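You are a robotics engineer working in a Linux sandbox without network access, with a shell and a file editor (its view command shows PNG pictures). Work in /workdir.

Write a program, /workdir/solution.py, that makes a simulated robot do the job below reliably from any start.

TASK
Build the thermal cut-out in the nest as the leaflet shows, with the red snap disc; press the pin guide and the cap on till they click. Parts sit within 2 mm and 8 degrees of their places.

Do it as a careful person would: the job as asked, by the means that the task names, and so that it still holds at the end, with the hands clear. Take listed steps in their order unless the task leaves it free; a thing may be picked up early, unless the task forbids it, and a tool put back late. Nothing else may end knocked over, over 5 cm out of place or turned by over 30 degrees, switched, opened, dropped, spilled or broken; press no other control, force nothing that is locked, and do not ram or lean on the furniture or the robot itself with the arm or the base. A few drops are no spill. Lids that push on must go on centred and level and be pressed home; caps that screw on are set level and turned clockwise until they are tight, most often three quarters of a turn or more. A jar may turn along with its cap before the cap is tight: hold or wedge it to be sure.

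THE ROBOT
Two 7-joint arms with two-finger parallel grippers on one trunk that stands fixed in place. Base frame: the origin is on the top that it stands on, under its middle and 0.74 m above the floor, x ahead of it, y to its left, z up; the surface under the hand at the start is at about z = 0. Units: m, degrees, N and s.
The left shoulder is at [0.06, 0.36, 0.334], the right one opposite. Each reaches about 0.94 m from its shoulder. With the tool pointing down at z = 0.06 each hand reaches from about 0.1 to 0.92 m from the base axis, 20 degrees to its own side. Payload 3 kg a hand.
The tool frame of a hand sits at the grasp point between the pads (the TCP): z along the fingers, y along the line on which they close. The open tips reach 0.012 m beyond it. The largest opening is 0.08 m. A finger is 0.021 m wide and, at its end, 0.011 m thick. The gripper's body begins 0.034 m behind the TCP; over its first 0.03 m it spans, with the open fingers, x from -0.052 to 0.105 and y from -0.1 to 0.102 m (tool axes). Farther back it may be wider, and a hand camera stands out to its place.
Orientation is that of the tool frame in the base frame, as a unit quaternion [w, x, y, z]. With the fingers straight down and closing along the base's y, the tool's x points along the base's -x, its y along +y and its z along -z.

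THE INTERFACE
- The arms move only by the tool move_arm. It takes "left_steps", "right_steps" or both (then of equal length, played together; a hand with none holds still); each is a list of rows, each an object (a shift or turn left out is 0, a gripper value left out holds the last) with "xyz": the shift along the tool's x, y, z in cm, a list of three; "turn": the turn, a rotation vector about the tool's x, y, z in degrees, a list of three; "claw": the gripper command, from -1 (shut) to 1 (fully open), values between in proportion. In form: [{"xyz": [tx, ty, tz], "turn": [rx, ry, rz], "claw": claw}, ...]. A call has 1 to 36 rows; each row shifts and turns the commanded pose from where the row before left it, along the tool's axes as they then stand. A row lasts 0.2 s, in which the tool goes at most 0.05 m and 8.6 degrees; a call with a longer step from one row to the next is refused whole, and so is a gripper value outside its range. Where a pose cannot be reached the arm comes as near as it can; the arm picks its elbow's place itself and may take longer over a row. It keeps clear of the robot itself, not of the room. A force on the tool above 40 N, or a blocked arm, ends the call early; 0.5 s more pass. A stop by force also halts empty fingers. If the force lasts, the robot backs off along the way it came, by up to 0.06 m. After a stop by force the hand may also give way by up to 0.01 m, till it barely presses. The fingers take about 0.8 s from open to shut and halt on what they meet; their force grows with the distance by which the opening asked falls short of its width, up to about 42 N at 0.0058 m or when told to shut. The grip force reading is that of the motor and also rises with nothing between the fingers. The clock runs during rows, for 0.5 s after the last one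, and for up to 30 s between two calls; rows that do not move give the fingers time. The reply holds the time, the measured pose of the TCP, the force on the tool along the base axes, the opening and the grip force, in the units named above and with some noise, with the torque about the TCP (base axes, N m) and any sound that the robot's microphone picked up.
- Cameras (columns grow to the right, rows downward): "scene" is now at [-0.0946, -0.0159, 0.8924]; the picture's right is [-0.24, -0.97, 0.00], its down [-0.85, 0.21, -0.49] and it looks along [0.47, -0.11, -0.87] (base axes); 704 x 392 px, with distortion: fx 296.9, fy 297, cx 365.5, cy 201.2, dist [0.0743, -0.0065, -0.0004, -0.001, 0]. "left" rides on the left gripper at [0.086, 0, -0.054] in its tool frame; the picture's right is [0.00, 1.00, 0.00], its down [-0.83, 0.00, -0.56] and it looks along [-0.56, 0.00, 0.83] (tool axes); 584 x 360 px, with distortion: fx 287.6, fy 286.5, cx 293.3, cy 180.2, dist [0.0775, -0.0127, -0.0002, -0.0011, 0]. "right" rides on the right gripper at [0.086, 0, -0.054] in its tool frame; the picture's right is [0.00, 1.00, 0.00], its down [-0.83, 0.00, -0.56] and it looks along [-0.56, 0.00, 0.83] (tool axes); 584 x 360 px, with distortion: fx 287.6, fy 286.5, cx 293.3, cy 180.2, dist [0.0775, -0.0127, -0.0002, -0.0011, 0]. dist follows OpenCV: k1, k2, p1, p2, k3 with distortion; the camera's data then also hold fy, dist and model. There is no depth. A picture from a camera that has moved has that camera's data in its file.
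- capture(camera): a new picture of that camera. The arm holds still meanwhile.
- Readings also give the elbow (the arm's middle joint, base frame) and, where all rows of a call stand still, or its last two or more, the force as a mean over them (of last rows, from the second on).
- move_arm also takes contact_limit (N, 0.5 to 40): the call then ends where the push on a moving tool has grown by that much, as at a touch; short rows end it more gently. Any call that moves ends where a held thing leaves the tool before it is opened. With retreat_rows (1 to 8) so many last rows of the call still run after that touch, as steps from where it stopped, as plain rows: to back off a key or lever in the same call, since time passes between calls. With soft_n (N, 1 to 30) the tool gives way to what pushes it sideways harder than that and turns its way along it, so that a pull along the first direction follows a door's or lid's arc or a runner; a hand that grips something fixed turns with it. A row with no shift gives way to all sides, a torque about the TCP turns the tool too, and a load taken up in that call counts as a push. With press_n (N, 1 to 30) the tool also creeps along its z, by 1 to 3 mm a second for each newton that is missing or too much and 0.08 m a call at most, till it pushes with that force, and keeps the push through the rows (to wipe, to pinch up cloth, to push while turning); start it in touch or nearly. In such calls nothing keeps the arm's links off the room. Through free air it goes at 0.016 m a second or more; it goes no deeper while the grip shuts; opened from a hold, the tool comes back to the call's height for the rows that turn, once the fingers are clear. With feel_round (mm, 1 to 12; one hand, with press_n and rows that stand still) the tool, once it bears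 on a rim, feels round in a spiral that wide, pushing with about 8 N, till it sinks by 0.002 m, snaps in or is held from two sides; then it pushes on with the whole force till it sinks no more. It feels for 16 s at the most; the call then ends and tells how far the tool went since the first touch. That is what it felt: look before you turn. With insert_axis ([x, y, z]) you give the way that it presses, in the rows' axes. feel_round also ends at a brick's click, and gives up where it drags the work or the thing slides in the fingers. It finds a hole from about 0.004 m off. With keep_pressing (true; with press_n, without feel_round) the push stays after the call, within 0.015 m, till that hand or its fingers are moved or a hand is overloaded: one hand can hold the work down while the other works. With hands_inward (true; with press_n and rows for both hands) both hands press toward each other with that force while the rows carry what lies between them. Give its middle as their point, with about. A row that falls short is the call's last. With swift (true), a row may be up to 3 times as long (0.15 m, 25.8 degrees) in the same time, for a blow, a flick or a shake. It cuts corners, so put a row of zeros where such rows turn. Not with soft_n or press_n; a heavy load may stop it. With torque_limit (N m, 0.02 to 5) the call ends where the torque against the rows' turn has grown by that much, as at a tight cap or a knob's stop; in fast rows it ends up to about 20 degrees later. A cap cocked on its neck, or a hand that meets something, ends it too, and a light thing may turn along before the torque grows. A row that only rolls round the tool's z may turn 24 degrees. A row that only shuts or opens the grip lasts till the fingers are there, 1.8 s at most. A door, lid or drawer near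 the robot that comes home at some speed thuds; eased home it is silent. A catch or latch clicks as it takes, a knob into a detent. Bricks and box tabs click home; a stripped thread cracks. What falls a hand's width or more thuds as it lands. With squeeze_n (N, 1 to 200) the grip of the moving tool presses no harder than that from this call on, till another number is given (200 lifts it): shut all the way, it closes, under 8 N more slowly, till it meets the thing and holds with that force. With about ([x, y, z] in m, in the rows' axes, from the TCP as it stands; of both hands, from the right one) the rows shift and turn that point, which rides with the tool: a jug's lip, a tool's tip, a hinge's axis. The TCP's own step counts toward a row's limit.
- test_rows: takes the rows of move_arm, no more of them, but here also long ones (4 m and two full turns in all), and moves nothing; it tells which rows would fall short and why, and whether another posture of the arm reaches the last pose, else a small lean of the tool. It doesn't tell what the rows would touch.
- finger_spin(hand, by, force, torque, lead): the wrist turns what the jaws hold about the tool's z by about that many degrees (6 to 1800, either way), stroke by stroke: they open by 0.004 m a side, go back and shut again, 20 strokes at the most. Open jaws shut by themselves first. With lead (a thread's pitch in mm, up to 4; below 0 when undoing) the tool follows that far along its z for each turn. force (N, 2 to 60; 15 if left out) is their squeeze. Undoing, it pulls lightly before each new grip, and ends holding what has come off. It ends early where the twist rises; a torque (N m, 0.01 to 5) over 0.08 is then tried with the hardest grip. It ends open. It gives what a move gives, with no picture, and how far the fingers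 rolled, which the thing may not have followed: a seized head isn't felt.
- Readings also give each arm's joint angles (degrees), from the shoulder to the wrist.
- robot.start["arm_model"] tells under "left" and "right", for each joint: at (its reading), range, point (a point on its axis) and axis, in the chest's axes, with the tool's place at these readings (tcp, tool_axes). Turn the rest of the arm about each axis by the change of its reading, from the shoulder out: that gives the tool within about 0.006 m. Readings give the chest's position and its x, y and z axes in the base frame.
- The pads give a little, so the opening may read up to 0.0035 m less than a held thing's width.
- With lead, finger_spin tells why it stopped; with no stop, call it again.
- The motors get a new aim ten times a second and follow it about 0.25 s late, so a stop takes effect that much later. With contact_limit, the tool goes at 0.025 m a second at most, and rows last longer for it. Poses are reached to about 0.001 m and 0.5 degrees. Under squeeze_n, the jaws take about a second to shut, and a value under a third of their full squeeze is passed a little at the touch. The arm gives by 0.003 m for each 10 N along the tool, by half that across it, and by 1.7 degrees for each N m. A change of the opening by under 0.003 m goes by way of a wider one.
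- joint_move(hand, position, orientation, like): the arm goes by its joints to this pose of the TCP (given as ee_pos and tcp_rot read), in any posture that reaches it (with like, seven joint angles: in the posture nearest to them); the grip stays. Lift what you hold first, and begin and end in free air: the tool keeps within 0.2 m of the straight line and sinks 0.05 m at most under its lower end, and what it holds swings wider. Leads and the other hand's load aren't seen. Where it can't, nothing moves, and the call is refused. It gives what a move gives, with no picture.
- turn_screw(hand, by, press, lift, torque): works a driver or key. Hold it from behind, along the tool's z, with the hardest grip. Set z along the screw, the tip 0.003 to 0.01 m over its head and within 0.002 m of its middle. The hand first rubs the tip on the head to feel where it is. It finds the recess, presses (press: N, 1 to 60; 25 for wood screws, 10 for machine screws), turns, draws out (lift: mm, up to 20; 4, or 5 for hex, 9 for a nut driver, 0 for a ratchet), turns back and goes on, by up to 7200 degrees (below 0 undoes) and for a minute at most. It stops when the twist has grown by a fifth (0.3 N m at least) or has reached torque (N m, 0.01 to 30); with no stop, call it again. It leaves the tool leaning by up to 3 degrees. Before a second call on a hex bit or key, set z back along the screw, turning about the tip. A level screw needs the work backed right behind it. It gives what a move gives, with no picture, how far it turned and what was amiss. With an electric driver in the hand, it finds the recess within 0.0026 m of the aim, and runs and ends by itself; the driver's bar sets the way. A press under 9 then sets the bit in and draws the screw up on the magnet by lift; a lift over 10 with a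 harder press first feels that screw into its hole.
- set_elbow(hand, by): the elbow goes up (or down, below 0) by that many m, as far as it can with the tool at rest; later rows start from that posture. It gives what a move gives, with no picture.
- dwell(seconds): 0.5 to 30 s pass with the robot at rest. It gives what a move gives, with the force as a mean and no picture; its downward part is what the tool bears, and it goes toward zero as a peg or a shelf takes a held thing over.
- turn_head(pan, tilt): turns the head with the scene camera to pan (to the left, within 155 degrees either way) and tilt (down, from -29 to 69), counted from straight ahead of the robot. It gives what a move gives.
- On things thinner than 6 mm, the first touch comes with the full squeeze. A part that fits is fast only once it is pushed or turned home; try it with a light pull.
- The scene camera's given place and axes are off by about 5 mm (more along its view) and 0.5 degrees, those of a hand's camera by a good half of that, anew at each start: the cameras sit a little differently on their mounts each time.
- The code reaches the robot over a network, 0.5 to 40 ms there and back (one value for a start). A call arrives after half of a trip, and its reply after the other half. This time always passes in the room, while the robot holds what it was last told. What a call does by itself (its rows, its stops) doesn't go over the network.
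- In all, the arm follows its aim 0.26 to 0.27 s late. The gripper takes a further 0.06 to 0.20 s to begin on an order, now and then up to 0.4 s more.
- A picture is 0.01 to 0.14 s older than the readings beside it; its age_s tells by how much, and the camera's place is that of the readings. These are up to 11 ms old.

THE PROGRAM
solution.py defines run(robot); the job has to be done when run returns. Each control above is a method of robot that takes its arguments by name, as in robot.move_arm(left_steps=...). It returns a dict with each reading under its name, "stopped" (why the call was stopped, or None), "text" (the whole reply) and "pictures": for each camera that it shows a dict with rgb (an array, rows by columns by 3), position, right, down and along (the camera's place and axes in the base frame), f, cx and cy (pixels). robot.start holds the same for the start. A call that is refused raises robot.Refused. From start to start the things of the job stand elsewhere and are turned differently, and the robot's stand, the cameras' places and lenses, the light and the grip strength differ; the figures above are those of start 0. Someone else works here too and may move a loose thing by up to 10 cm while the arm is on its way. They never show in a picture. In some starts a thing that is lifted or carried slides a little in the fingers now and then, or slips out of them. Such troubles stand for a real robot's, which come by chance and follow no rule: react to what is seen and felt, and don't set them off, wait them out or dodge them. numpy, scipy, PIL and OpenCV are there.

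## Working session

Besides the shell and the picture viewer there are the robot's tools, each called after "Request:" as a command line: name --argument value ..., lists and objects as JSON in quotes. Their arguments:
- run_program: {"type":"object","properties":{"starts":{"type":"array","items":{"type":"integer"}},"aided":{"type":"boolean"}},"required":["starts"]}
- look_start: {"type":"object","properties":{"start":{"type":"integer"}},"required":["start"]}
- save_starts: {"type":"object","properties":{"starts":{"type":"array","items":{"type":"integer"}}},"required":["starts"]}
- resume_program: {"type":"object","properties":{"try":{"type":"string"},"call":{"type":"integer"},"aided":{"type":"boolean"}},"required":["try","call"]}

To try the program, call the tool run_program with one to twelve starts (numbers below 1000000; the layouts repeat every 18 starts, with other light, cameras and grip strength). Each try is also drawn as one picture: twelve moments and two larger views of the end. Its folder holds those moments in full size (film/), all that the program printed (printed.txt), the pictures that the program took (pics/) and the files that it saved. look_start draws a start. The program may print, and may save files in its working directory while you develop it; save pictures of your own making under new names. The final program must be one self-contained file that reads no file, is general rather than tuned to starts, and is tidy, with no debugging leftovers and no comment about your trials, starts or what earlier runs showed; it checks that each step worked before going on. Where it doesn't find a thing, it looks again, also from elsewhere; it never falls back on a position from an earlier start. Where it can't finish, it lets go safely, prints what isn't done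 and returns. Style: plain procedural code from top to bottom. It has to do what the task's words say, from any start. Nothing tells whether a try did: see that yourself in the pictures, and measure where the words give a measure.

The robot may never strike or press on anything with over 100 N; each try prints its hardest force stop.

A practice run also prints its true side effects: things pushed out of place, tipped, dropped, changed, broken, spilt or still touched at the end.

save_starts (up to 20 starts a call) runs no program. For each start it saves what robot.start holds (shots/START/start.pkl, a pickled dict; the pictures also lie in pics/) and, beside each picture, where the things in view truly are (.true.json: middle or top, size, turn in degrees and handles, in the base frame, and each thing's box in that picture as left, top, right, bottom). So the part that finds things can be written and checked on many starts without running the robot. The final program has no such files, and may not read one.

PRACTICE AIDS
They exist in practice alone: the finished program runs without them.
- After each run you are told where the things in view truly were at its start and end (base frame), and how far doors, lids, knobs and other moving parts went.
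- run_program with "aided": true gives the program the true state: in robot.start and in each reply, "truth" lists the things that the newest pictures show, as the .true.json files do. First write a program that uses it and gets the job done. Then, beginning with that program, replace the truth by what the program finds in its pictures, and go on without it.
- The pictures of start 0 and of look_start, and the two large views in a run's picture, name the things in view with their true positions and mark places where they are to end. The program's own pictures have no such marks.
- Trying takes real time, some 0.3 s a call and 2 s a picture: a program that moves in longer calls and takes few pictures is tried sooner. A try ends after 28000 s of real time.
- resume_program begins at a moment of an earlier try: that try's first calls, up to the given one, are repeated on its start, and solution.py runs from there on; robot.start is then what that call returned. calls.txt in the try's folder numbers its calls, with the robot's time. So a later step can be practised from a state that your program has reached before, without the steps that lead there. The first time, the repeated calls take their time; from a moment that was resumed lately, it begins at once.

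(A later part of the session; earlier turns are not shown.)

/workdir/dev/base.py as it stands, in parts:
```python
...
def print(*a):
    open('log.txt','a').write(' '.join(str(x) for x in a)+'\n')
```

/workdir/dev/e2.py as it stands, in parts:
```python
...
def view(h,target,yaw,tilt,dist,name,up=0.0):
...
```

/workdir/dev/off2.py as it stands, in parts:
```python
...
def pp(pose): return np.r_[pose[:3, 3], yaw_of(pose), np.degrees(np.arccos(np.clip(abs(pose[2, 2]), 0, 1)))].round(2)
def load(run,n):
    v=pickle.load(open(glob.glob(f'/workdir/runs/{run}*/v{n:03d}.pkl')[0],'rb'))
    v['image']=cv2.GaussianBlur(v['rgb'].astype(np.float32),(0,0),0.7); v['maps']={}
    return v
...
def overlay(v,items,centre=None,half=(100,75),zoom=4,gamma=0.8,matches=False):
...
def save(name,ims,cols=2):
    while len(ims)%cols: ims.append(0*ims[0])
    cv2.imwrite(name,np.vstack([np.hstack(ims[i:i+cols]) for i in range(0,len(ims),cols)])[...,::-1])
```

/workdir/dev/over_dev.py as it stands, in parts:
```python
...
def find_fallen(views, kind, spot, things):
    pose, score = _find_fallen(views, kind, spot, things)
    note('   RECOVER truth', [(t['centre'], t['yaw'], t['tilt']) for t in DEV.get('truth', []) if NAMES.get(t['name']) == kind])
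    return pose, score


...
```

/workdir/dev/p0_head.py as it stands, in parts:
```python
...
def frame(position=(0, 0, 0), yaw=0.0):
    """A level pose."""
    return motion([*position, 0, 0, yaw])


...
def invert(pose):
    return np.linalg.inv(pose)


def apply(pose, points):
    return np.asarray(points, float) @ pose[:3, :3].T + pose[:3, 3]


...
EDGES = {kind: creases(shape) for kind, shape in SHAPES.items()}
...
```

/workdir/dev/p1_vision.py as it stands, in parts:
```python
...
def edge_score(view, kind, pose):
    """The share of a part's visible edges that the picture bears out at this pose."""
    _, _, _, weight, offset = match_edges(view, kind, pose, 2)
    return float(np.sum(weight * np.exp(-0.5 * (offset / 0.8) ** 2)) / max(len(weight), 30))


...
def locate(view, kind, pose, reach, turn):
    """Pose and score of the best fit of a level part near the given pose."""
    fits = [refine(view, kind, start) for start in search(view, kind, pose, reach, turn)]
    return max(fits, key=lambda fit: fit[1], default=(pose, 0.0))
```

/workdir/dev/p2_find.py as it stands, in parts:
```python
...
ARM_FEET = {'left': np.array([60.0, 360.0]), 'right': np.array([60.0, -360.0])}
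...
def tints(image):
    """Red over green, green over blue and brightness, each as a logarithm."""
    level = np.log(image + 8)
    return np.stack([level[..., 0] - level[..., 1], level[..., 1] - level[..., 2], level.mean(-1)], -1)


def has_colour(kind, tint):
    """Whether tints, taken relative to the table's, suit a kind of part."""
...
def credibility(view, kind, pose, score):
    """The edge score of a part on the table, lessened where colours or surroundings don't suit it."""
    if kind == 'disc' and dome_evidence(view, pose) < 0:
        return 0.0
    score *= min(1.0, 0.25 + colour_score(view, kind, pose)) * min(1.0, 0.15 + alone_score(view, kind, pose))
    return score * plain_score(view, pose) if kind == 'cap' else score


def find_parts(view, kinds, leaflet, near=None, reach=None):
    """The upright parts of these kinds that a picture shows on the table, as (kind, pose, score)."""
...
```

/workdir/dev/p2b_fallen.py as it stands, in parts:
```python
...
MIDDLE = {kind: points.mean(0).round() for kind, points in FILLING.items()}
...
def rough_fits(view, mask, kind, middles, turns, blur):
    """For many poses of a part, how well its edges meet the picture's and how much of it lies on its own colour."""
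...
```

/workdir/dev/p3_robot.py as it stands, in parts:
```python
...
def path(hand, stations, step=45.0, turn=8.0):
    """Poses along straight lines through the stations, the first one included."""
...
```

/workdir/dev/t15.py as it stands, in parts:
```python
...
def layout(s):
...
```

```bash
cd /workdir && cat dev/p2_find.py; cat dev/notes_dev.py
```

```text
# ---------------------------------------------------------------- finding things on the table

CELL = 2.0
GRID = np.stack(np.meshgrid(np.arange(-40, 640, CELL), np.arange(-520, 620, CELL), indexing='ij'), -1)
ARM_FEET = {'left': np.array([60.0, 360.0]), 'right': np.array([60.0, -360.0])}
LEAFLET_WIDTH, LEAFLET_HEIGHT, LEAFLET_DEPTH, LEAFLET_LEAN = 420.0, 265.0, 193.0, 0.36


def ring(radius, z, count=12):
    angle = np.arange(count) * 2 * np.pi / count
    return np.c_[radius * np.cos(angle), radius * np.sin(angle), np.full(count, float(z))]


# Points on the upper faces where a part shows its own colour.
COLOUR_SPOTS = {
    'nest': [(x, y, 21) for x in (-45, 45) for y in (-25, 0, 25)],
    'body': [(x, y, 18) for x in (-10, 0, 10) for y in (-16.5, 16.5)],
    'terminal': [(-8.5, y, 6) for y in (-3, 0, 3)] + [(-3, 0, 8)] + [(x, y, 12) for x in (4, 10) for y in (-4, 4)],
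    'bridge': [(x, y, 2.9) for x in (-13, -10, 10, 13) for y in (-2, 2)],
    'guide': [(x, y, 8) for x in (-20, 20) for y in (-8, 8)] + list(ring(10, 8, 4)),
    'disc': ring(12.7, 8), 'spare disc': ring(12.7, 8), 'cap': ring(12, 12.1),
}


def tints(image):
    """Red over green, green over blue and brightness, each as a logarithm."""
    level = np.log(image + 8)
    return np.stack([level[..., 0] - level[..., 1], level[..., 1] - level[..., 2], level.mean(-1)], -1)


def has_colour(kind, tint):
    """Whether tints, taken relative to the table's, suit a kind of part."""
    red, yellow, light = np.moveaxis(tint, -1, 0)
    if kind == 'nest':
        return (red + yellow < -0.09) & (red + yellow > -0.5)
    if kind == 'body':
        return (light > 0.1) & (red + yellow > 0.07) & (red + yellow < 0.45)
    if kind == 'terminal':
        return (yellow > 0.2) & (red < 0.62 * yellow)
    if kind == 'bridge':
        return (yellow > 0.2) & (red > 0.5 * yellow) & (red < 1.6 * yellow)
    if kind == 'disc':
        return (red > 0.35) & (yellow < 0.45 * red)
    if kind == 'spare disc':
        return (red < -0.1) & (yellow < -0.25)
    grey = (np.abs(red) < 0.15) & (np.abs(yellow) < 0.15)
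    return grey & (light < -0.15 if kind == 'guide' else light > -0.25)


def flatten(view, z):
    """The picture laid onto the table's grid at a height, and the cells that it covers."""
    points = np.concatenate([GRID, np.full(GRID.shape[:2] + (1,), float(z))], -1)
    pixels = project(view, points)
    return sample(view['image'], pixels), in_picture(view, pixels, 1) & ~behind_fingers(view, points)


def table_tint(views):
    """The table's tints as one camera sees them."""
    cells = []
    for view in views:
        image, covered = flatten(view, 0)
        cells.append(tints(image[covered & (GRID[..., 0] < 420) & (np.abs(GRID[..., 1]) < 300)]))
    return np.median(np.vstack(cells), 0)


def find_leaflet(views):
    """Pose of the middle of the leaflet's front foot, the long bright step across the table; None if unseen."""
    steps = np.zeros(GRID.shape[:2], np.float32)
    for view in views:
        image, covered = flatten(view, 0)
        light = cv2.blur(tints(image)[..., 2], (3, 3))
        step = np.roll(light, -3, 0) - np.roll(light, 3, 0)
        valid = np.roll(covered, -4, 0) & np.roll(covered, 4, 0) & (GRID[..., 0] > 300) & (GRID[..., 0] < 625)
        steps = np.maximum(steps, valid * np.clip(step / 0.3, 0, 1))
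    steps = cv2.blur(steps.astype(np.float32), (1, 3))
    best = (0.55, None)
    for yaw in np.arange(-25, 25.1, 1.0):
        turned = apply(frame(yaw=yaw), np.dstack([GRID, 0 * steps]))[..., :2]
        cells = (turned - GRID[0, 0]) / CELL
        lines = cv2.remap(steps, *np.moveaxis(cells[..., ::-1].astype(np.float32), -1, 0), cv2.INTER_LINEAR)
        lines = cv2.blur(lines, (int(LEAFLET_WIDTH / CELL), 1), borderType=cv2.BORDER_CONSTANT)
        peak = np.unravel_index(lines.argmax(), lines.shape)
        if lines[peak] > best[0]:
            best = (lines[peak], frame([*turned[peak], 0], yaw))
    return best[1]


def covered_by_fixtures(view, leaflet, points):
    """Which points on the table lie behind the leaflet, an arm's foot or the mast, seen from the camera."""
    eye = view['camera'][:3, 3]
    result = np.zeros(points.shape[:-1], bool)
    for (x, y), radius, height in [(foot, 72, 330) for foot in ARM_FEET.values()] + [((0, 0), 42, 110)]:
        for z in np.arange(0, min(height, eye[2] - 20), 30.0):
            crossing = points[..., :2] + (eye[:2] - points[..., :2]) * z / eye[2]
            result |= np.linalg.norm(crossing - (x, y), axis=-1) < radius
    if leaflet is not None:
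        eye, local = apply(invert(leaflet), eye), apply(invert(leaflet), points)
        depth, eye_depth = local[..., 0] - LEAFLET_LEAN * local[..., 2], eye[0] - LEAFLET_LEAN * eye[2]
        share = np.clip(depth / np.maximum(depth - eye_depth, 1e-6), 0, 1)
        across = local[..., 1] + share * (eye[1] - local[..., 1])
        result |= (depth > -4) & (np.abs(across) < LEAFLET_WIDTH / 2 + 8)
    return result


def roundness(image, radius):
    """For each cell of a flattened picture, how clearly a circle of this radius lies around it."""
    level = np.log(image.mean(2) + 20)
    gx, gy = cv2.Sobel(level, cv2.CV_32F, 0, 1) / 8, cv2.Sobel(level, cv2.CV_32F, 1, 0) / 8
    total = np.zeros(level.shape, np.float32)
    for x, y, _ in ring(1.0, 0, 32):
        strength = np.maximum(np.abs(gx * x + gy * y) - np.abs(gy * x - gx * y), 0)
        shift = -int(round(x * radius / CELL)), -int(round(y * radius / CELL))
        total += np.roll(strength / (strength + 0.03), shift, (0, 1))
    return total / 32


def likely_places(view, kind, image, allowed):
    """Places on the table where the colours, or the round outline, suggest a part of this kind."""
    tint = tints(image) - view['table']
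    if kind == 'guide':
        tint[..., 2] = np.log((image.mean(2) + 8) / (cv2.medianBlur(image.mean(2).astype(np.uint8), 45) + 8.0))
    mask = has_colour(kind, tint).astype(np.float32)
    size = {'nest': 80, 'body': 40, 'guide': 40, 'cap': 30, 'disc': 28, 'spare disc': 28}.get(kind, 20)
    inner = cv2.GaussianBlur(mask, (0, 0), 0.35 * size / CELL)
    if kind == 'cap':
        merit = (roundness(image, 20.4) - 0.2) * (inner > 0.7)
    else:
        merit = inner - cv2.GaussianBlur(mask, (0, 0), size / CELL)
    width = int(size / CELL) | 1
    peaks = allowed & (merit > 0.1) & (merit >= cv2.dilate(merit, np.ones((width, width))))
    if kind in ('terminal', 'bridge'):
        warm = (tint[..., 0] + tint[..., 1] > 0.35).astype(np.float32)
        peaks &= cv2.blur(warm, (21, 21)) < 0.4
    return GRID[peaks][np.argsort(-merit[peaks])][:6 if kind in ('terminal', 'bridge') else 3]


def colour_score(view, kind, pose):
    """The share of a part's visible colour spots that have its colour."""
    spots = apply(pose, COLOUR_SPOTS[kind])
    pixels = project(view, spots)
    seen = in_picture(view, pixels, 1) & ~behind_fingers(view, spots)
    seen &= ~hidden(view, spots + pose[:3, 2] * 0.3, [(SHAPES[kind], pose)] + view['blockers'])
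    colours = sample(view['image'], pixels[None])[0][seen]
    fits = has_colour(kind, tints(colours) - view['table'])
    if kind == 'body' or kind in ('terminal', 'bridge') and fits.any():
        fits |= colours.max(1) > 235
    return float(fits.mean()) if seen.any() else 0.0


def alone_score(view, kind, pose):
    """The share of a line round the part's outline in the picture that shows bare table."""
    outline = cv2.convexHull(project(view, apply(pose, EDGES[kind][:, :3])).astype(np.float32))[:, 0]
    scale = millimetres_per_pixel(view, pose)
    corner = np.floor(outline.min(0) - 10 / scale - 4)
    mask = np.full(np.ceil(outline.max(0) + 10 / scale + 4 - corner).astype(int)[::-1], 1, np.uint8)
    cv2.fillConvexPoly(mask, np.rint(outline - corner).astype(np.int32), 0)
    distance = cv2.distanceTransform(mask, cv2.DIST_L2, 3)
    pixels = np.argwhere(np.abs(distance - 2 / scale - 1.5) < 0.6)[:, ::-1] + corner
    tint = tints(sample(view['image'], pixels[None])[0]) - view['table']
    return float(np.mean((tint[:, 0] < 0.14) & (tint[:, 1] < 0.18)))


def plain_score(view, pose):
    """The share of the cap's face that is free of edges."""
    spots = apply(pose, np.vstack([ring(radius, 12.1, 3 * radius) for radius in (4, 8, 12, 15)]))
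    edges = sample(edge_maps(view, 1).max(0), project(view, spots)[None])
    return float(np.mean(edges < 0.4))


def dome_evidence(view, pose):
    """Above 0 if the red disc has its metal dome on the side that this pose says; its other face is red all over."""
    middle = apply(pose, [[(0, 0, 4)]])
    red = has_colour('disc', tints(sample(view['image'], project(view, middle))) - view['table']).item()
    return pose[:3, 2] @ (view['camera'][:3, 3] - middle.ravel()) * (-1 if red else 1)


def credibility(view, kind, pose, score):
    """The edge score of a part on the table, lessened where colours or surroundings don't suit it."""
    if kind == 'disc' and dome_evidence(view, pose) < 0:
        return 0.0
    score *= min(1.0, 0.25 + colour_score(view, kind, pose)) * min(1.0, 0.15 + alone_score(view, kind, pose))
    return score * plain_score(view, pose) if kind == 'cap' else score


def find_parts(view, kinds, leaflet, near=None, reach=None):
    """The upright parts of these kinds that a picture shows on the table, as (kind, pose, score)."""
    image, covered = flatten(view, 9)
    allowed = cv2.erode(covered.astype(np.uint8), np.ones((11, 11))) > 0
    allowed &= ~covered_by_fixtures(view, leaflet, np.dstack([GRID, 0 * allowed]))
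    if near is not None:
        allowed &= np.linalg.norm(GRID - near[:2, 3], axis=-1) < reach
    found = []
    for kind in kinds:
        for place in likely_places(view, kind, image, allowed):
            pose, score = locate(view, kind, frame([*place, 0]), 24 if kind in ('nest', 'body') else 11, 180)
            whole = in_picture(view, project(view, apply(pose, EDGES[kind][:, :3]))).mean()
            score = credibility(view, kind, pose, score)
            if score > 0.3 and whole > 0.85:
                found.append((kind, pose, score))
    return found


def merge_sightings(sightings, views, leaflet):
    """One entry for each thing, the most credible first. Pictures that should show it and don't count against it."""
    things = []
    for kind, pose, score in sorted(sightings, key=lambda s: -s[2]):
        same = [t for t in things if t['kind'] == kind and apart(t['pose'], pose) < 14]
        if same:
            same[0]['scores'].append(score)
        else:
            things.append({'kind': kind, 'pose': pose, 'scores': [score]})
    for thing in things:
        around = apply(thing['pose'], ring(60 if thing['kind'] == 'nest' else 25, 9))
        chances = sum(bool((in_picture(view, project(view, around)) & ~behind_fingers(view, around)
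                            & ~covered_by_fixtures(view, leaflet, around)).all()) for view in views)
        thing['credit'] = (sum(thing['scores']) + 0.4) / (max(chances, len(thing['scores'])) + 1)
    return sorted(things, key=lambda t: -t['credit'])


def find_clutter(views, leaflet, things):
    """Table cells that hold coloured things which are no parts of this job."""
    coloured, plain = np.zeros((2,) + GRID.shape[:2], bool)
    for view in views:
        image, covered = flatten(view, 10)
        covered &= ~covered_by_fixtures(view, leaflet, np.dstack([GRID, 0 * covered]))
        tint = tints(image) - view['table']
        strong = cv2.morphologyEx((tint[..., 0] + tint[..., 1] > 0.4).astype(np.uint8), cv2.MORPH_OPEN, np.ones((3, 3)))
        coloured |= covered & (strong > 0)
        plain |= covered & (cv2.dilate(strong, np.ones((9, 9))) == 0)
    cells = GRID[::2, ::2][(coloured & ~plain)[::2, ::2]]
    for thing in things:
        radius = np.linalg.norm(EDGES[thing['kind']][:, :2], axis=1).max()
        cells = cells[np.linalg.norm(cells - thing['pose'][:2, 3], axis=1) > radius + 16]
    return cells



import pickle, time
np.set_printoptions(precision=2, suppress=True, linewidth=200)
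DEV = {'calls': 0, 'views': 0, 't0': time.time()}


def note(*a):
    t = world['reply']['time_s'] if 'reply' in world else 0
    open('log.txt', 'a').write('[%d %.0fs %.0fw] ' % (DEV['calls'], t, time.time() - DEV['t0']) + ' '.join(('%.2f' % x if isinstance(x, float) else str(x)) for x in a) + '\n')


def note_reply(control, arguments, reply):
    DEV['calls'] += 1
    DEV['last'] = reply
    open('replies.txt', 'a').write('%d %s %s\n%s\n' % (DEV['calls'], control, {k: (v if 'steps' not in k else len(v)) for k, v in arguments.items()}, reply['text']))
    if reply.get('stopped') and 'as much as was asked' not in reply['stopped']:
        note('   stopped:', reply['stopped'])
    for key in reply:
        if 'sound' in key or 'hear' in key:
            note('   sound:', key, reply[key])
    if reply.get('truth'):
        DEV['truth'] = reply['truth']


def note_view(view):
    DEV['views'] += 1
    small = {k: v for k, v in view.items() if k not in ('image', 'maps')}
    small['rgb'] = DEV['last']['pictures'][view['hand']]['rgb']
    small['truth'] = DEV['last'].get('truth')
    pickle.dump(small, open('v%03d.pkl' % DEV['calls'], 'wb'))


def pp(pose):
    return np.r_[pose[:3, 3], yaw_of(pose), np.degrees(np.arccos(np.clip(abs(pose[2, 2]), 0, 1)))].round(2)


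def note_test(hand, text, end):
    if 'every row' not in text:
        note('   test', hand, pp(end), text[text.find('short: ') + 7:][:260])


NAMES = {'ceramic body': 'body', 'terminal block': 'terminal', 'contact bridge': 'bridge', 'red snap disc': 'disc', 'blue snap disc': 'spare disc', 'pin guide': 'guide', 'sensing cap': 'cap'}


def note_truth(kind, pose):
    c = apply(pose, [(0, 0, {'body': 11.5, 'terminal': 7.25, 'bridge': 7, 'guide': 6.25, 'disc': 4, 'cap': 6}[kind])])[0]
    ts = [t for t in DEV.get('truth', []) if NAMES.get(t['name']) == kind]
    if ts:
        t = min(ts, key=lambda t: np.linalg.norm(np.array(t['centre']) * 1000 - c))
        note('   truth', kind, pose[:3, :3].T @ (np.array(t['centre']) * 1000 - c), 'tilt', t.get('tilt'), 'yaw', wrap(t['yaw'] - yaw_of(pose), PERIOD[kind] or 1))


def note_lost(hand):
    raise_by(hand, 80)
    look(hand)
    note('   truth', [(t['name'], t['centre'], t.get('tilt'), t['yaw']) for t in DEV.get('truth', []) if t['name'] in NAMES])
```

```bash
cd /workdir && cat dev/off2.py dev/t37.py; ls runs/055_start330/v1[5-9]*.pkl; cat dev/p1_vision.py
```

```text
import pickle,glob,json,sys,time,os
for f in ('p0_head','p1_vision','p2_find','p2b_fallen','p3_robot','p4_routes','p5_task'):
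    exec(compile(open(f'/workdir/dev/{f}.py').read(),f,'exec'))
np.set_printoptions(precision=2,suppress=True,linewidth=170)
def note(*a): pass
def pp(pose): return np.r_[pose[:3, 3], yaw_of(pose), np.degrees(np.arccos(np.clip(abs(pose[2, 2]), 0, 1)))].round(2)
def load(run,n):
    v=pickle.load(open(glob.glob(f'/workdir/runs/{run}*/v{n:03d}.pkl')[0],'rb'))
    v['image']=cv2.GaussianBlur(v['rgb'].astype(np.float32),(0,0),0.7); v['maps']={}
    return v
def numbers(run): return sorted(int(os.path.basename(f)[1:-4]) for f in glob.glob(f'/workdir/runs/{run}*/v*.pkl'))
def overlay(v,items,centre=None,half=(100,75),zoom=4,gamma=0.8,matches=False):
    c=project(v,(items[0][1][:3,3] if centre is None else np.array(centre,float))[None])[0]
    x0,y0=int(c[0]-half[0]),int(c[1]-half[1])
    M=np.array([[zoom,0,-x0*zoom+(zoom-1)/2],[0,zoom,-y0*zoom+(zoom-1)/2]],float)
    im=cv2.warpAffine((255*(v['rgb']/255.)**gamma).astype(np.uint8),M,(2*half[0]*zoom,2*half[1]*zoom),flags=cv2.INTER_CUBIC)
    keep=v['blockers']
    for i,(k,p) in enumerate(items):
        v['blockers']=[(SHAPES[a],b) for j,(a,b) in enumerate(items) if j!=i]
        _,px,_=visible_edges(v,k,p)
        for q in px: cv2.circle(im,tuple(np.rint((M@[*q,1])*16).astype(int)),16,[(255,0,0),(0,255,0),(0,128,255),(255,0,255)][i%4],-1,cv2.LINE_AA,4)
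    v['blockers']=keep
    return im
def save(name,ims,cols=2):
    while len(ims)%cols: ims.append(0*ims[0])
    cv2.imwrite(name,np.vstack([np.hstack(ims[i:i+cols]) for i in range(0,len(ims),cols)])[...,::-1])
import sys; sys.path.insert(0,'/workdir/dev')
from t36 import *
kinds=sys.argv[1].split(',')
old=0
for run,ns,kind,spot,line in cases():
    if kind not in kinds: continue
    vs,things,truth=views_of(run,ns,kind)
    out=[]
    for tips in (0,1):
        off2.TIPS_OVER=tips
        pose,score=find_fallen(vs,kind,spot,things)
        out.append('%s up %.2f s %.2f'%(apply(pose,(0,0,height_of(kind)/2)).round(),pose[2,2],score))
    print(run,ns[0],kind,truth,' | '.join(out),flush=True)
runs/055_start330/v153.pkl
runs/055_start330/v158.pkl
runs/055_start330/v165.pkl
runs/055_start330/v184.pkl
runs/055_start330/v188.pkl
runs/055_start330/v192.pkl
runs/055_start330/v196.pkl

# ---------------------------------------------------------------- pictures and edge fitting

def camera_pose(picture):
    pose = frame(1000 * np.asarray(picture['position']))
    pose[:3, :3] = Rotation.from_matrix(np.c_[picture['right'], picture['down'], picture['along']]).as_matrix()
    return pose


def make_view(picture, camera):
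    """A picture together with its camera's pose and lens."""
    return {'image': cv2.GaussianBlur(picture['rgb'].astype(np.float32), (0, 0), 0.7), 'camera': camera,
            'focal': np.array([picture['f'], picture.get('fy', picture['f'])]),
            'centre': np.array([picture['cx'], picture['cy']]),
            'distortion': picture.get('dist', np.zeros(5)), 'blockers': [], 'maps': {}}


def project(view, points, camera=None):
    local = apply(invert(view['camera'] if camera is None else camera), points)
    x, y = (np.clip(local[..., i] / np.maximum(local[..., 2], 1.0), -1.6, 1.6) for i in (0, 1))
    k1, k2, p1, p2, k3 = view['distortion']
    r2 = x * x + y * y
    gain = 1 + r2 * (k1 + r2 * (k2 + r2 * k3))
    bent = np.stack([x * gain + 2 * p1 * x * y + p2 * (r2 + 2 * x * x),
                     y * gain + p1 * (r2 + 2 * y * y) + 2 * p2 * x * y], -1)
    return bent * view['focal'] + view['centre']


def in_picture(view, pixels, border=4):
    size = np.array(view['image'].shape[1::-1])
    return ((pixels >= border) & (pixels < size - 1 - border)).all(-1)


def sample(image, pixels):
    """Interpolated values of an image at a two-dimensional array of places."""
    pixels = pixels.astype(np.float32)
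    return cv2.remap(image, pixels[..., 0], pixels[..., 1], cv2.INTER_LINEAR, borderMode=cv2.BORDER_REPLICATE)


def hidden(view, points, blockers):
    """Which points have one of the (shape, pose) pairs between them and the camera."""
    rays = view['camera'][:3, 3] - points
    rays /= np.linalg.norm(rays, axis=1)[:, None]
    result = np.zeros(len(points), bool)
    for shape, pose in blockers:
        back = invert(pose)
        steps = np.r_[np.arange(0.5, 12, 0.8), np.arange(12, 64, 2.0)]
        result |= inside(shape, apply(back, points)[:, None] + (rays @ pose[:3, :3])[:, None] * steps[:, None]).any(1)
    return result


def behind_fingers(view, points):
    """Which points the camera cannot see because of its own hand's fingers."""
    eye = apply(invert(view['tool']), view['camera'][:3, 3])
    rays = apply(invert(view['tool']), points) - eye
    rays[np.abs(rays) < 1e-6] = 1e-6
    result = np.zeros(points.shape[:-1], bool)
    for low, high in view['fingers']:
        a, b = (low - eye) / rays, (high - eye) / rays
        enter, leave = np.minimum(a, b).max(-1), np.maximum(a, b).min(-1)
        result |= (enter < leave) & (enter < 1)
    return result


def visible_edges(view, kind, pose, stride=1):
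    """The visible edge points of a part (in its own frame), their pixels and the edges' normals there."""
    edges = EDGES[kind][::stride]
    points = apply(pose, edges[:, :3])
    pixels = project(view, points)
    keep = in_picture(view, pixels) & ~behind_fingers(view, points)
    keep[keep] = ~hidden(view, points[keep], [(SHAPES[kind], pose)] + view['blockers'])
    edges, pixels = edges[keep], pixels[keep]
    along = project(view, apply(pose, edges[:, :3] + 0.1 * edges[:, 3:])) - pixels
    along /= np.linalg.norm(along, axis=1)[:, None] + 1e-9
    return edges[:, :3], pixels, np.c_[-along[:, 1], along[:, 0]]


def millimetres_per_pixel(view, pose):
    return np.linalg.norm(view['camera'][:3, 3] - pose[:3, 3]) / view['focal'][0]


def edge_maps(view, blur):
    """How clearly each pixel lies on an edge, for eight directions of the edge's normal."""
    if blur not in view['maps']:
        image = np.log(view['image'] + 20)
        if blur > 1:
            image = cv2.GaussianBlur(image, (0, 0), 0.5 * blur)
        gx, gy = (cv2.Sobel(image, cv2.CV_32F, *order) * blur / 8 for order in ((1, 0), (0, 1)))
        xx, xy, yy = (gx * gx).sum(2), (gx * gy).sum(2), (gy * gy).sum(2)
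        across = [np.sqrt(np.maximum(np.cos(a) ** 2 * xx + np.sin(2 * a) * xy + np.sin(a) ** 2 * yy, 0))
                  for a in np.arange(8) * np.pi / 8]
        across = np.array(across, np.float32)
        strength = np.maximum(across - np.roll(across, 4, axis=0), 0)
        view['maps'][blur] = strength / (strength + 0.06)
    return view['maps'][blur]


def search(view, kind, pose, reach, turn, keep=3):
    """The best matches for a part within a reach and a turn of the given pose, on a grid."""
    scale = millimetres_per_pixel(view, pose)
    blur = int(np.clip(round(1.0 / scale), 1, 3))
    maps, step = edge_maps(view, blur), scale * blur
    line = np.arange(-np.ceil(reach / step), np.ceil(reach / step) + 1) * step
    shifts = np.stack(np.meshgrid(line, line), -1).reshape(-1, 2)
    radius = np.linalg.norm(EDGES[kind][:, :2], axis=1).max()
    turn = min(turn, PERIOD[kind] / 2)
    yaws = np.linspace(-turn, turn, 1 + 2 * int(np.ceil(np.radians(turn) * radius / (1.6 * step))))
    found = []
    for yaw in yaws:
        turned = pose @ frame(yaw=yaw)
        points, pixels, normals = visible_edges(view, kind, turned, 1 + len(EDGES[kind]) // 320)
        if len(points) < 15:
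            continue
        points = apply(turned, points)
        slope = np.stack([project(view, points + axis) - pixels for axis in np.eye(3)[:2]])
        places = np.rint(pixels + np.tensordot(shifts, slope, 1)).astype(int)
        direction = np.rint(np.arctan2(normals[:, 1], normals[:, 0]) / (np.pi / 8)).astype(int) % 8
        scores = maps[direction, places[..., 1].clip(0, maps.shape[1] - 1),
                      places[..., 0].clip(0, maps.shape[2] - 1)].mean(1)
        found.append((scores.max(), yaw, shifted(turned, [*shifts[scores.argmax()], 0])))
    best = []
    for score, yaw, candidate in sorted(found, key=lambda f: -f[0]):
        distinct = all(abs(wrap(yaw - other, PERIOD[kind])) > 20 for other, _ in best)
        if distinct and len(best) < keep and score > 0.7 * max(f[0] for f in found):
            best.append((yaw, candidate))
    return [candidate for _, candidate in best]


def match_edges(view, kind, pose, reach):
    """Pairs the model's visible edge points with the picture's edges within a reach in pixels."""
    points, pixels, normals = visible_edges(view, kind, pose)
    if len(points) == 0:
        return points, pixels, normals, np.zeros(0), np.zeros(0)
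    steps = np.arange(-reach - 1, reach + 1.01, 0.25)
    lines = pixels[:, None] + steps[:, None] * normals[:, None]
    along = np.c_[normals[:, 1], -normals[:, 0]][:, None]
    profiles = [sample(view['image'], lines + k * along) for k in (-1, 0, 1)]
    profile = sum(profiles) / 3
    slope = np.linalg.norm(profile[:, 6:] - profile[:, :-6], axis=2)
    sideways = np.linalg.norm(profiles[2] - profiles[0], axis=2)[:, 3:-3]
    contrast = np.maximum(slope - 0.5 * sideways, 0) / (profile[:, 3:-3].mean(2) + 20)
    peaks = (slope[:, 1:-1] >= slope[:, :-2]) & (slope[:, 1:-1] > slope[:, 2:])
    merit = peaks * np.sqrt(contrast[:, 1:-1]) * np.exp(-0.5 * (steps[4:-4] / (0.6 * reach)) ** 2)
    row, best = np.arange(len(points)), merit.argmax(1) + 1
    before, peak, after = slope[row, best - 1], slope[row, best], slope[row, best + 1]
    offset = steps[best + 3] + 0.25 * np.clip((before - after) / (2 * (before - 2 * peak + after) - 1e-9), -0.5, 0.5)
    weight = (merit.max(1) > 0) * contrast[row, best] ** 2 / (contrast[row, best] ** 2 + 0.08 ** 2)
    return points, pixels + offset[:, None] * normals, normals, weight, offset


def robust_step(residuals, weights, sigmas, so_far, width):
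    """One Gauss-Newton step that discounts outliers; sigmas tell how far each unknown may be from its start."""
    size = len(sigmas)
    base = residuals(np.zeros(size))
    slope = np.stack([(residuals(0.01 * axis) - base) / 0.01 for axis in np.eye(size)], 1)
    prior, step = np.diag(1 / np.square(sigmas)), np.zeros(size)
    for _ in range(6):
        trust = weights / (1 + ((base + slope @ step) / width) ** 2)
        step = -np.linalg.solve(slope.T @ (slope * trust[:, None]) + prior, slope.T @ (trust * base) + prior @ so_far)
    return step


def edge_score(view, kind, pose):
    """The share of a part's visible edges that the picture bears out at this pose."""
    _, _, _, weight, offset = match_edges(view, kind, pose, 2)
    return float(np.sum(weight * np.exp(-0.5 * (offset / 0.8) ** 2)) / max(len(weight), 30))


def refine(view, kind, pose, sigmas=None, reaches=(4, 3, 2, 2)):
    """Fits a part's pose to the picture's edges. By default the part stays level at its height."""
    if sigmas is None:
        sigmas = (20, 20, 0, 0, 0, 20 if PERIOD[kind] else 0)
    free = np.eye(6)[np.flatnonzero(sigmas)]
    total = np.zeros(len(free))
    for reach in reaches:
        points, targets, normals, weights, _ = match_edges(view, kind, pose, reach)
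        if weights.sum() < 5:
            break

        def residuals(step):
            return ((project(view, apply(pose @ motion(step @ free), points)) - targets) * normals).sum(1)

        step = robust_step(residuals, weights, free @ sigmas, total, 0.25 * reach)
        pose, total = pose @ motion(step @ free), total + step
    return pose, edge_score(view, kind, pose)


def locate(view, kind, pose, reach, turn):
    """Pose and score of the best fit of a level part near the given pose."""
    fits = [refine(view, kind, start) for start in search(view, kind, pose, reach, turn)]
    return max(fits, key=lambda fit: fit[1], default=(pose, 0.0))
```

```bash
cd /workdir && awk -F'[][ ]' '$2>=165 && $2<=196' runs/055_start330/log.txt | cut -c1-200; cat dev/t36.py; cat > dev/t42.py <<'E'
import sys; sys.path.insert(0,'/workdir/dev')
from off2 import *
vs=[load('055_start330',n) for n in (184,188,192,196)]
things=[{'kind':'bridge','pose':frame((286.9,-288.8,0),58.4)},{'kind':'cap','pose':frame((191,-145,0))}]
ims=[]
for k in range(4):
    pose,score=find_fallen(vs,'terminal',np.array([230.6,-199.4]),things); print(pp(pose),pose[2,:3],score)
for v in vs+[load('055_start330',165)]:
    p,s=locate(v,'terminal',frame((256,-276,0)),11,180); print(pp(p),s,credibility(v,'terminal',p,s), [(pp(f[1]),f[2]) for f in find_parts(v,['terminal'],None)])
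    ims.append(overlay(v,[('terminal',p)],half=(60,45),zoom=4))
save('/tmp/a.png',ims,3)
E
python3 dev/t42.py
```

```text
[165 218s 333w]    seen cap [ 190.97 -144.94    0.     -0.      0.  ] moved 0.56 score 0.56 0.56
[165 218s 334w]    seen terminal [ 225.01 -193.03    0.    130.87    0.  ] moved 8.46 score 0.01 0.00
[166 218s 335w]    test left [ 230.63 -199.36  290.    135.61   20.  ] row 1 (row 1: the arm would meet the other arm; short by 0.093 m and 12.0 degrees; no clear posture reaches the last pose from he
[167 218s 335w]    test left [ 266.36 -234.33  290.    135.61   10.  ] row 1 (row 1: the arm would meet the other arm; short by 0.071 m and 4.0 degrees; another posture of the arm reaches the last pos
[168 218s 336w]    test left [ 266.36 -234.33  290.    135.61   10.  ] row 1, 2, 3 (row 1: the arm would meet the other arm; short by 0.076 m and 0.0 degrees; another posture of the arm reaches the la
[169 218s 336w]    test left [ 266.36 -234.33  290.    135.61   10.  ] row 1, 2, 3 (row 1: the arm would meet the other arm; short by 0.085 m and 0.0 degrees; another posture of the arm reaches the la
[170 218s 336w]    test left [ 266.36 -234.33  290.    135.61   10.  ] row 1, 2 (row 1: the arm would meet the other arm; short by 0.043 m and 0.0 degrees; another posture of the arm reaches the last 
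[171 218s 336w]    test left [ 266.36 -234.33  290.    135.61   10.  ] row 2 (row 2: the arm would meet the other arm; short by 0.081 m and 6.0 degrees; another posture of the arm reaches the last pos
[172 218s 336w]    test left [ 266.36 -234.33  290.    135.61   10.  ] row 2, 3, 4 (row 2: the arm would meet the other arm; short by 0.08 m and 0.0 degrees; another posture of the arm reaches the las
[173 218s 337w]    test left [ 266.36 -234.33  290.    135.61   10.  ] row 2, 3, 4 (row 2: the arm would meet the other arm; short by 0.085 m and 0.0 degrees; another posture of the arm reaches the la
[174 218s 337w]    test left [ 266.36 -234.33  290.    135.61   10.  ] row 2, 3 (row 2: the arm would meet the other arm; short by 0.076 m and 0.0 degrees; another posture of the arm reaches the last 
[175 218s 337w]    test left [ 266.36 -234.33  290.    135.61   10.  ] row 1, 2, 3 (row 1: the arm would meet the other arm; short by 0.125 m and 0.0 degrees; another posture of the arm reaches the la
[176 218s 337w]    test left [ 266.36 -234.33  290.    135.61   10.  ] row 1, 2, 3, 4, 5 (row 1: the arm would meet the other arm; short by 0.125 m and 0.0 degrees; another posture of the arm reaches 
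[177 218s 337w]    test left [ 266.36 -234.33  290.    135.61   10.  ] row 1, 2, 3, 4 (row 1: the arm would meet the other arm; short by 0.125 m and 0.0 degrees; another posture of the arm reaches the
[178 218s 338w]    test left [ 266.36 -234.33  290.    135.61   10.  ] row 1, 2, 3, 4 (row 1: the arm would meet the other arm; short by 0.125 m and 0.0 degrees; another posture of the arm reaches the
[179 218s 338w]    test left [ 302.09 -269.31  290.    135.61    0.  ] row 1 (row 1: the arm would meet the other arm; short by 0.075 m and 0.0 degrees; no clear posture reaches the last pose from her
[196 234s 360w] RECOVER terminal [ 230.63 -199.36] 4 [ 255.62 -275.63   11.77  -60.13   22.74] [ 0.33 -0.19 -0.92] 0.42
"""Offline cases for find_fallen: from logs (dev runs) and from the pictures of 050_start301."""
import sys,re; sys.path.insert(0,'/workdir/dev')
import off2
from off2 import *
from PIL import Image
def cases():
    out=[]
    for f in sorted(glob.glob('/workdir/runs/0[2-9]*/log.txt')):
        run=f.split('/')[-2]
        for l in open(f):
            m=re.match(r'\[(\d+) .*?\] RECOVER (\w+) \[(.*?)\] (\d) ',l)
            if not m or int(m[4])<2 or int(run[:3])<30: continue
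            ns=[n for n in numbers(run) if n<=int(m[1])][-int(m[4]):]
            out.append((run,ns,m[2],np.array(m[3].split(),float),l.strip()))
    return out
def views_of(run,ns,kind):
    vs=[load(run,n) for n in ns]
    tr=[t for v in vs for t in (v.get('truth') or [])]
    N={'ceramic body': 'body', 'terminal block': 'terminal', 'contact bridge': 'bridge', 'red snap disc': 'disc', 'blue snap disc': 'spare disc', 'pin guide': 'guide', 'sensing cap': 'cap'}
    H={'body': 11.5, 'terminal': 7.25, 'bridge': 7, 'guide': 6.25, 'disc': 4, 'spare disc':4,'cap': 6}
    seen={(N[t['name']],tuple(np.round(t['centre'],3))):t for t in tr if t['name'] in N}
    things=[{'kind':k,'pose':frame(np.array(c)*1000-(0,0,H[k]),t['yaw'])} for (k,c),t in seen.items() if k!=kind]
    from t15 import layout
    things.append({'kind':'nest','pose':layout(int(run.split('start')[1])%18)[1]})
    for v in vs: v['blockers']=blockers(things)
    return vs,things,[(t['centre'],t['yaw'],t.get('tilt')) for (k,c),t in seen.items() if k==kind]
MOUNT=frame((86,0,-54)); MOUNT[:3,:3]=Rotation.from_matrix(np.c_[[0,1,0],[-0.83,0,-0.56],[-0.56,0,0.83]]).as_matrix()
def raw(run,name):
    d=json.load(open(f'/workdir/runs/{run}/pics/{name}.json')); d['rgb']=np.array(Image.open(f'/workdir/runs/{run}/pics/{name}.png').convert('RGB'))
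    v=make_view(d,camera_pose(d)); v.update(rgb=d['rgb'],tool=v['camera']@invert(MOUNT),fingers=finger_boxes(80)); return v
def case301(hand,names):
    run='050_start301'
    cal=[raw(run,f'{n:03d}_{hand}') for n in ((35,39,44,48) if hand=='left' else (59,63,68,72))]
    mount,nest,score=max([fit_camera(cal,MOUNT,frame((300,-40,0),90),d) for d in (-6,0,6)],key=lambda f:f[2])
    tab=table_tint([raw(run,f'{n:03d}_{hand}') for n in ((9,14) if hand=='left' else (22,26))])
    vs=[raw(run,f'{n:03d}_{hand}') for n in names]
    things=[{'kind':'nest','pose':nest},{'kind':'body','pose':nest@frame((0,0,16))},{'kind':'cap','pose':frame((419,-4,0))},{'kind':'spare disc','pose':frame((420,-80,0))}]
    for v in vs: v.update(camera=v['tool']@mount,table=tab,blockers=blockers(things))
    return vs,things
if __name__=='__main__':
    off2.TIPS_OVER=tuple(SHAPES)
    ims=[]
    for hand,names in (('left',(350,355,359,363)),('right',(387,391,395,399)),('right',(492,496,500,504)),('right',(596,600,604,608))):
        vs,things=case301(hand,names)
        t0=time.time(); pose,score=find_fallen(vs,'guide',np.array([368,19.]),things)
        print(hand,pp(pose),pose[:3,2],apply(pose,(0,0,6.25)),round(score,2),'%.0fs'%(time.time()-t0),flush=True)
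        ims+=[overlay(v,[('guide',pose)],half=(60,50),zoom=3,gamma=0.6) for v in vs]
    save('m1.png',ims,4)
[ 255.52 -275.42   11.81  -59.5    22.43] [ 0.33 -0.19 -0.92] 0.4162087412729797
[ 254.98 -274.99   12.42  -60.09   18.08] [ 0.27 -0.16 -0.95] 0.3724611526728765
[ 255.68 -275.48   11.6   -58.74   23.4 ] [ 0.35 -0.18 -0.92] 0.4223950470676712
[ 255.48 -275.     11.88  -59.3    21.97] [ 0.32 -0.19 -0.93] 0.38507912649065934
[ 252.63 -273.2     0.    -59.97    0.  ] 0.7690625656600284 0.7690625656600284 [(array([ 344.94,   40.92,    0.  , -151.17,    0.  ]), 0.40644737278070825)]
[ 252.63 -274.19    0.    -62.44    0.  ] 0.5638592288116947 0.5638592288116947 [(array([ 252.62, -274.17,    0.  ,  -62.43,    0.  ]), 0.5615378302405382)]
[ 252.37 -272.75    0.    -62.06    0.  ] 0.5303239061986635 0.5303239061986635 [(array([ 252.35, -272.73,    0.  ,  -62.16,    0.  ]), 0.5320511874276348)]
[ 252.2  -273.98    0.    -62.      0.  ] 0.6353393825741211 0.6353393825741211 [(array([ 252.21, -273.98,    0.  ,  -61.98,    0.  ]), 0.6339061383206364)]
[ 252.68 -273.35    0.    -62.97    0.  ] 0.7003244445861788 0.7003244445861788 []
```

View /tmp/a.png

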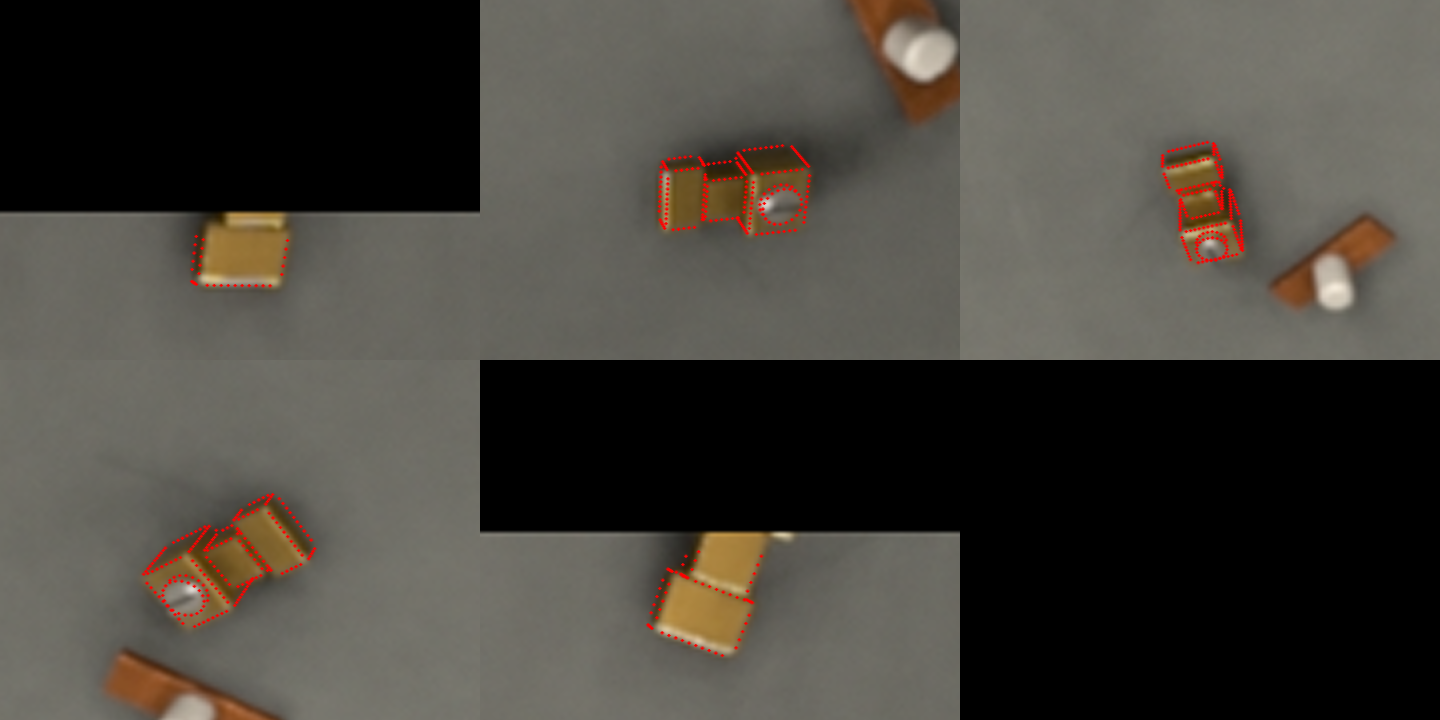

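```bash
cd /workdir && cat dev/t15.py | head -30; cat > dev/t42.py <<'E'
import sys; sys.path.insert(0,'/workdir/dev')
from off2 import *
vs=[load('055_start330',n) for n in (184,188,192,196)]
things=[{'kind':'bridge','pose':frame((286.9,-288.8,0),58.4)},{'kind':'cap','pose':frame((191,-145,0))}]
kind='terminal'
pose,score=find_fallen(vs,'terminal',np.array([230.6,-199.4]),things)
masks = [has_colour(kind, tints(view['image']) - view['table']).astype(np.float32) for view in vs]
for p in (pose,frame((252.4,-273.6,0),-62)):
  for blur in (4,3,2,1):
    print(blur,[np.ravel(rough_fits(v,m,kind,apply(p,[MIDDLE[kind]]),p[None,:3,:3],blur)).round(2) for v,m in zip(vs,masks)])
  print([round(edge_score(v,kind,p),2) for v in vs])
E
python3 dev/t42.py
```

```text
import sys; sys.path.insert(0,'dev')
from off2 import *
N={'ceramic body': 'body', 'terminal block': 'terminal', 'contact bridge': 'bridge', 'red snap disc': 'disc', 'blue snap disc': 'spare disc', 'pin guide': 'guide', 'sensing cap': 'cap'}
def layout(s):
    seen={}; leaf=[]
    for f in glob.glob(f'/workdir/runs/00[67]_start{s+18}/sv_*.pkl'):
        for t in pickle.load(open(f,'rb')).get('truth',[]):
            if t['name'] in N: seen[(N[t['name']],tuple(t['centre'][:2]))]=t['yaw']
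            if t['name']=='leaflet': leaf.append(t)
    loose=[{'kind':k[0],'pose':frame((k[1][0]*1000,k[1][1]*1000,0),y)} for k,y in seen.items()]
    blue=[t for t in loose if t['kind']=='spare disc'][0]['pose']
    l=min(leaf,key=lambda t:t['centre'][1])
    return loose,frame((blue[0,3]-120,blue[1,3]+40,0),90),frame(np.r_[l['centre'][:2],0]*1000,l['yaw']+90)@frame((-96.5,0,0))
if __name__=='__main__':
  for s in map(int,sys.argv[1:]):
    loose,nest,leaf=layout(s)
    world.update(loose=loose,built=[{'kind':'nest','pose':nest}],leaflet=leaf,clutter=np.zeros((0,2)),failed=[])
    out=[]; t0=time.time()
    for kind in ORDER:
        ts=[t for t in world['loose'] if t['kind']==kind]; t=ts[0]
        o=grip_options(t,t['pose'])
        if o and o[0]['cost']<4: out.append('%s %s %.1f'%(kind[:4],o[0]['hand'][0],o[0]['cost']))
        else:
            sg=side_grips(t); fp=free_places(t)
            out.append('[%s direct %s side %s places %d]'%(kind,[(x['hand'][0],round(float(x['cost']),1)) for x in o[:2]],[(x['hand'][0],round(float(x['cost']),1),*pp(t['pose']@x['grip'])[3:].round().tolist()) for x in sg[:3]],len(fp)))
        world['loose']=without(world['loose'],t); world['built'].append({'kind':kind,'pose':carrier_of(kind)['pose']@free_seats(kind)[0]})
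    print(s,' | '.join(out),'%.0fs'%(time.time()-t0))
4 [array([0.67, 0.88]), array([0.57, 0.88]), array([0.55, 0.93]), array([0.46, 0.87])]
3 [array([0.65, 0.88]), array([0.57, 0.88]), array([0.56, 0.93]), array([0.47, 0.87])]
2 [array([0.63, 0.88]), array([0.55, 0.88]), array([0.53, 0.93]), array([0.45, 0.87])]
1 [array([0.57, 0.88]), array([0.46, 0.88]), array([0.49, 0.93]), array([0.38, 0.87])]
[0.52, 0.36, 0.47, 0.29]
4 [array([0.32, 0.83]), array([0.53, 0.8 ]), array([0.55, 0.9 ]), array([0.66, 0.88])]
3 [array([0.33, 0.83]), array([0.54, 0.8 ]), array([0.55, 0.9 ]), array([0.66, 0.88])]
2 [array([0.33, 0.83]), array([0.53, 0.8 ]), array([0.53, 0.9 ]), array([0.67, 0.88])]
1 [array([0.29, 0.83]), array([0.48, 0.8 ]), array([0.48, 0.9 ]), array([0.59, 0.88])]
[0.69, 0.53, 0.49, 0.58]
```

```bash
cd /workdir && cat > dev/t43.py <<'E'
"""Where moved parts may end up."""
import sys; sys.path.insert(0,'dev')
from t15 import *
import matplotlib; matplotlib.use('Agg'); import matplotlib.pyplot as plt
rng=np.random.default_rng(1); P=[]
for n in range(18):
    loose,nest,leaf=layout(n)
    for t in loose:
        if t['kind']=='spare disc': continue
        r=np.linalg.norm(EDGES[t['kind']][:,:2],axis=1).max()
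        pts=np.vstack([apply(o['pose'],EDGES[o['kind']][::3,:3]) for o in loose+[{'kind':'nest','pose':nest}] if o is not t])[:,:2]
        got=0
        while got<40:
            a=rng.uniform(0,2*np.pi); p=t['pose'][:2,3]+rng.uniform(50,100)*np.array([np.cos(a),np.sin(a)])
            rf=min(np.linalg.norm(p-f) for f in ARM_FEET.values()); rm=np.linalg.norm(p); dl=-apply(invert(leaf),[*p,0])[0]
            if np.linalg.norm(pts-p,axis=1).min()<r+5 or rf<80+r or rm<50+r or (dl<r+5 and abs(apply(invert(leaf),[*p,0])[1])<215): continue
            got+=1; P.append((n,*p,rf,rm,dl if abs(apply(invert(leaf),[*p,0])[1])<300 else 999,t['kind']))
import pickle; pickle.dump(P,open('/tmp/moved.pkl','wb'))
A=np.array([p[:6] for p in P],float)
for name,m in (('foot<112',A[:,3]<112),('foot<125',A[:,3]<125),('foot<140',A[:,3]<140),('mast<90',A[:,4]<90),('mast<110',A[:,4]<110),('x<0',A[:,1]<0),('x<30',A[:,1]<30),('x<60',A[:,1]<60),('leaf<30',A[:,5]<30),('leaf<45',A[:,5]<45),('leaf<60',A[:,5]<60)):
    print(name,'%.1f%%'%(100*m.mean()))
E
python3 dev/t43.py 2>&1 | tail -12 || true
```

```text
Traceback (most recent call last):
  File "/workdir/dev/t43.py", line 4, in <module>
    import matplotlib; matplotlib.use('Agg'); import matplotlib.pyplot as plt
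    ^^^^^^^^^^^^^^^^^
ModuleNotFoundError: No module named 'matplotlib'
```

```bash
cd /workdir && sed -i '/matplotlib/d' dev/t43.py && cat >> dev/t43.py <<'E'
im=np.full((1000,760,3),255,np.uint8)
px=lambda x,y:(int(x+120),int(500-y))
for f in ARM_FEET.values(): cv2.circle(im,px(*f),106,(0,0,0),1)
cv2.circle(im,px(0,0),50,(0,0,0),1)
for p in P: cv2.circle(im,px(p[1],p[2]),1,(0,0,255) if p[5]<45 else (255,0,0),-1)
for x in range(-100,600,100): cv2.line(im,px(x,-500),px(x,500),(200,200,200),1); cv2.putText(im,str(x),px(x,-490),0,0.4,(0,0,0))
cv2.imwrite('/tmp/a.png',im)
E
python3 dev/t43.py
```

```text
foot<112 0.6%
foot<125 1.0%
foot<140 1.8%
mast<90 0.6%
mast<110 2.1%
x<0 0.8%
x<30 1.3%
x<60 2.4%
leaf<30 2.3%
leaf<45 5.3%
leaf<60 9.1%
```

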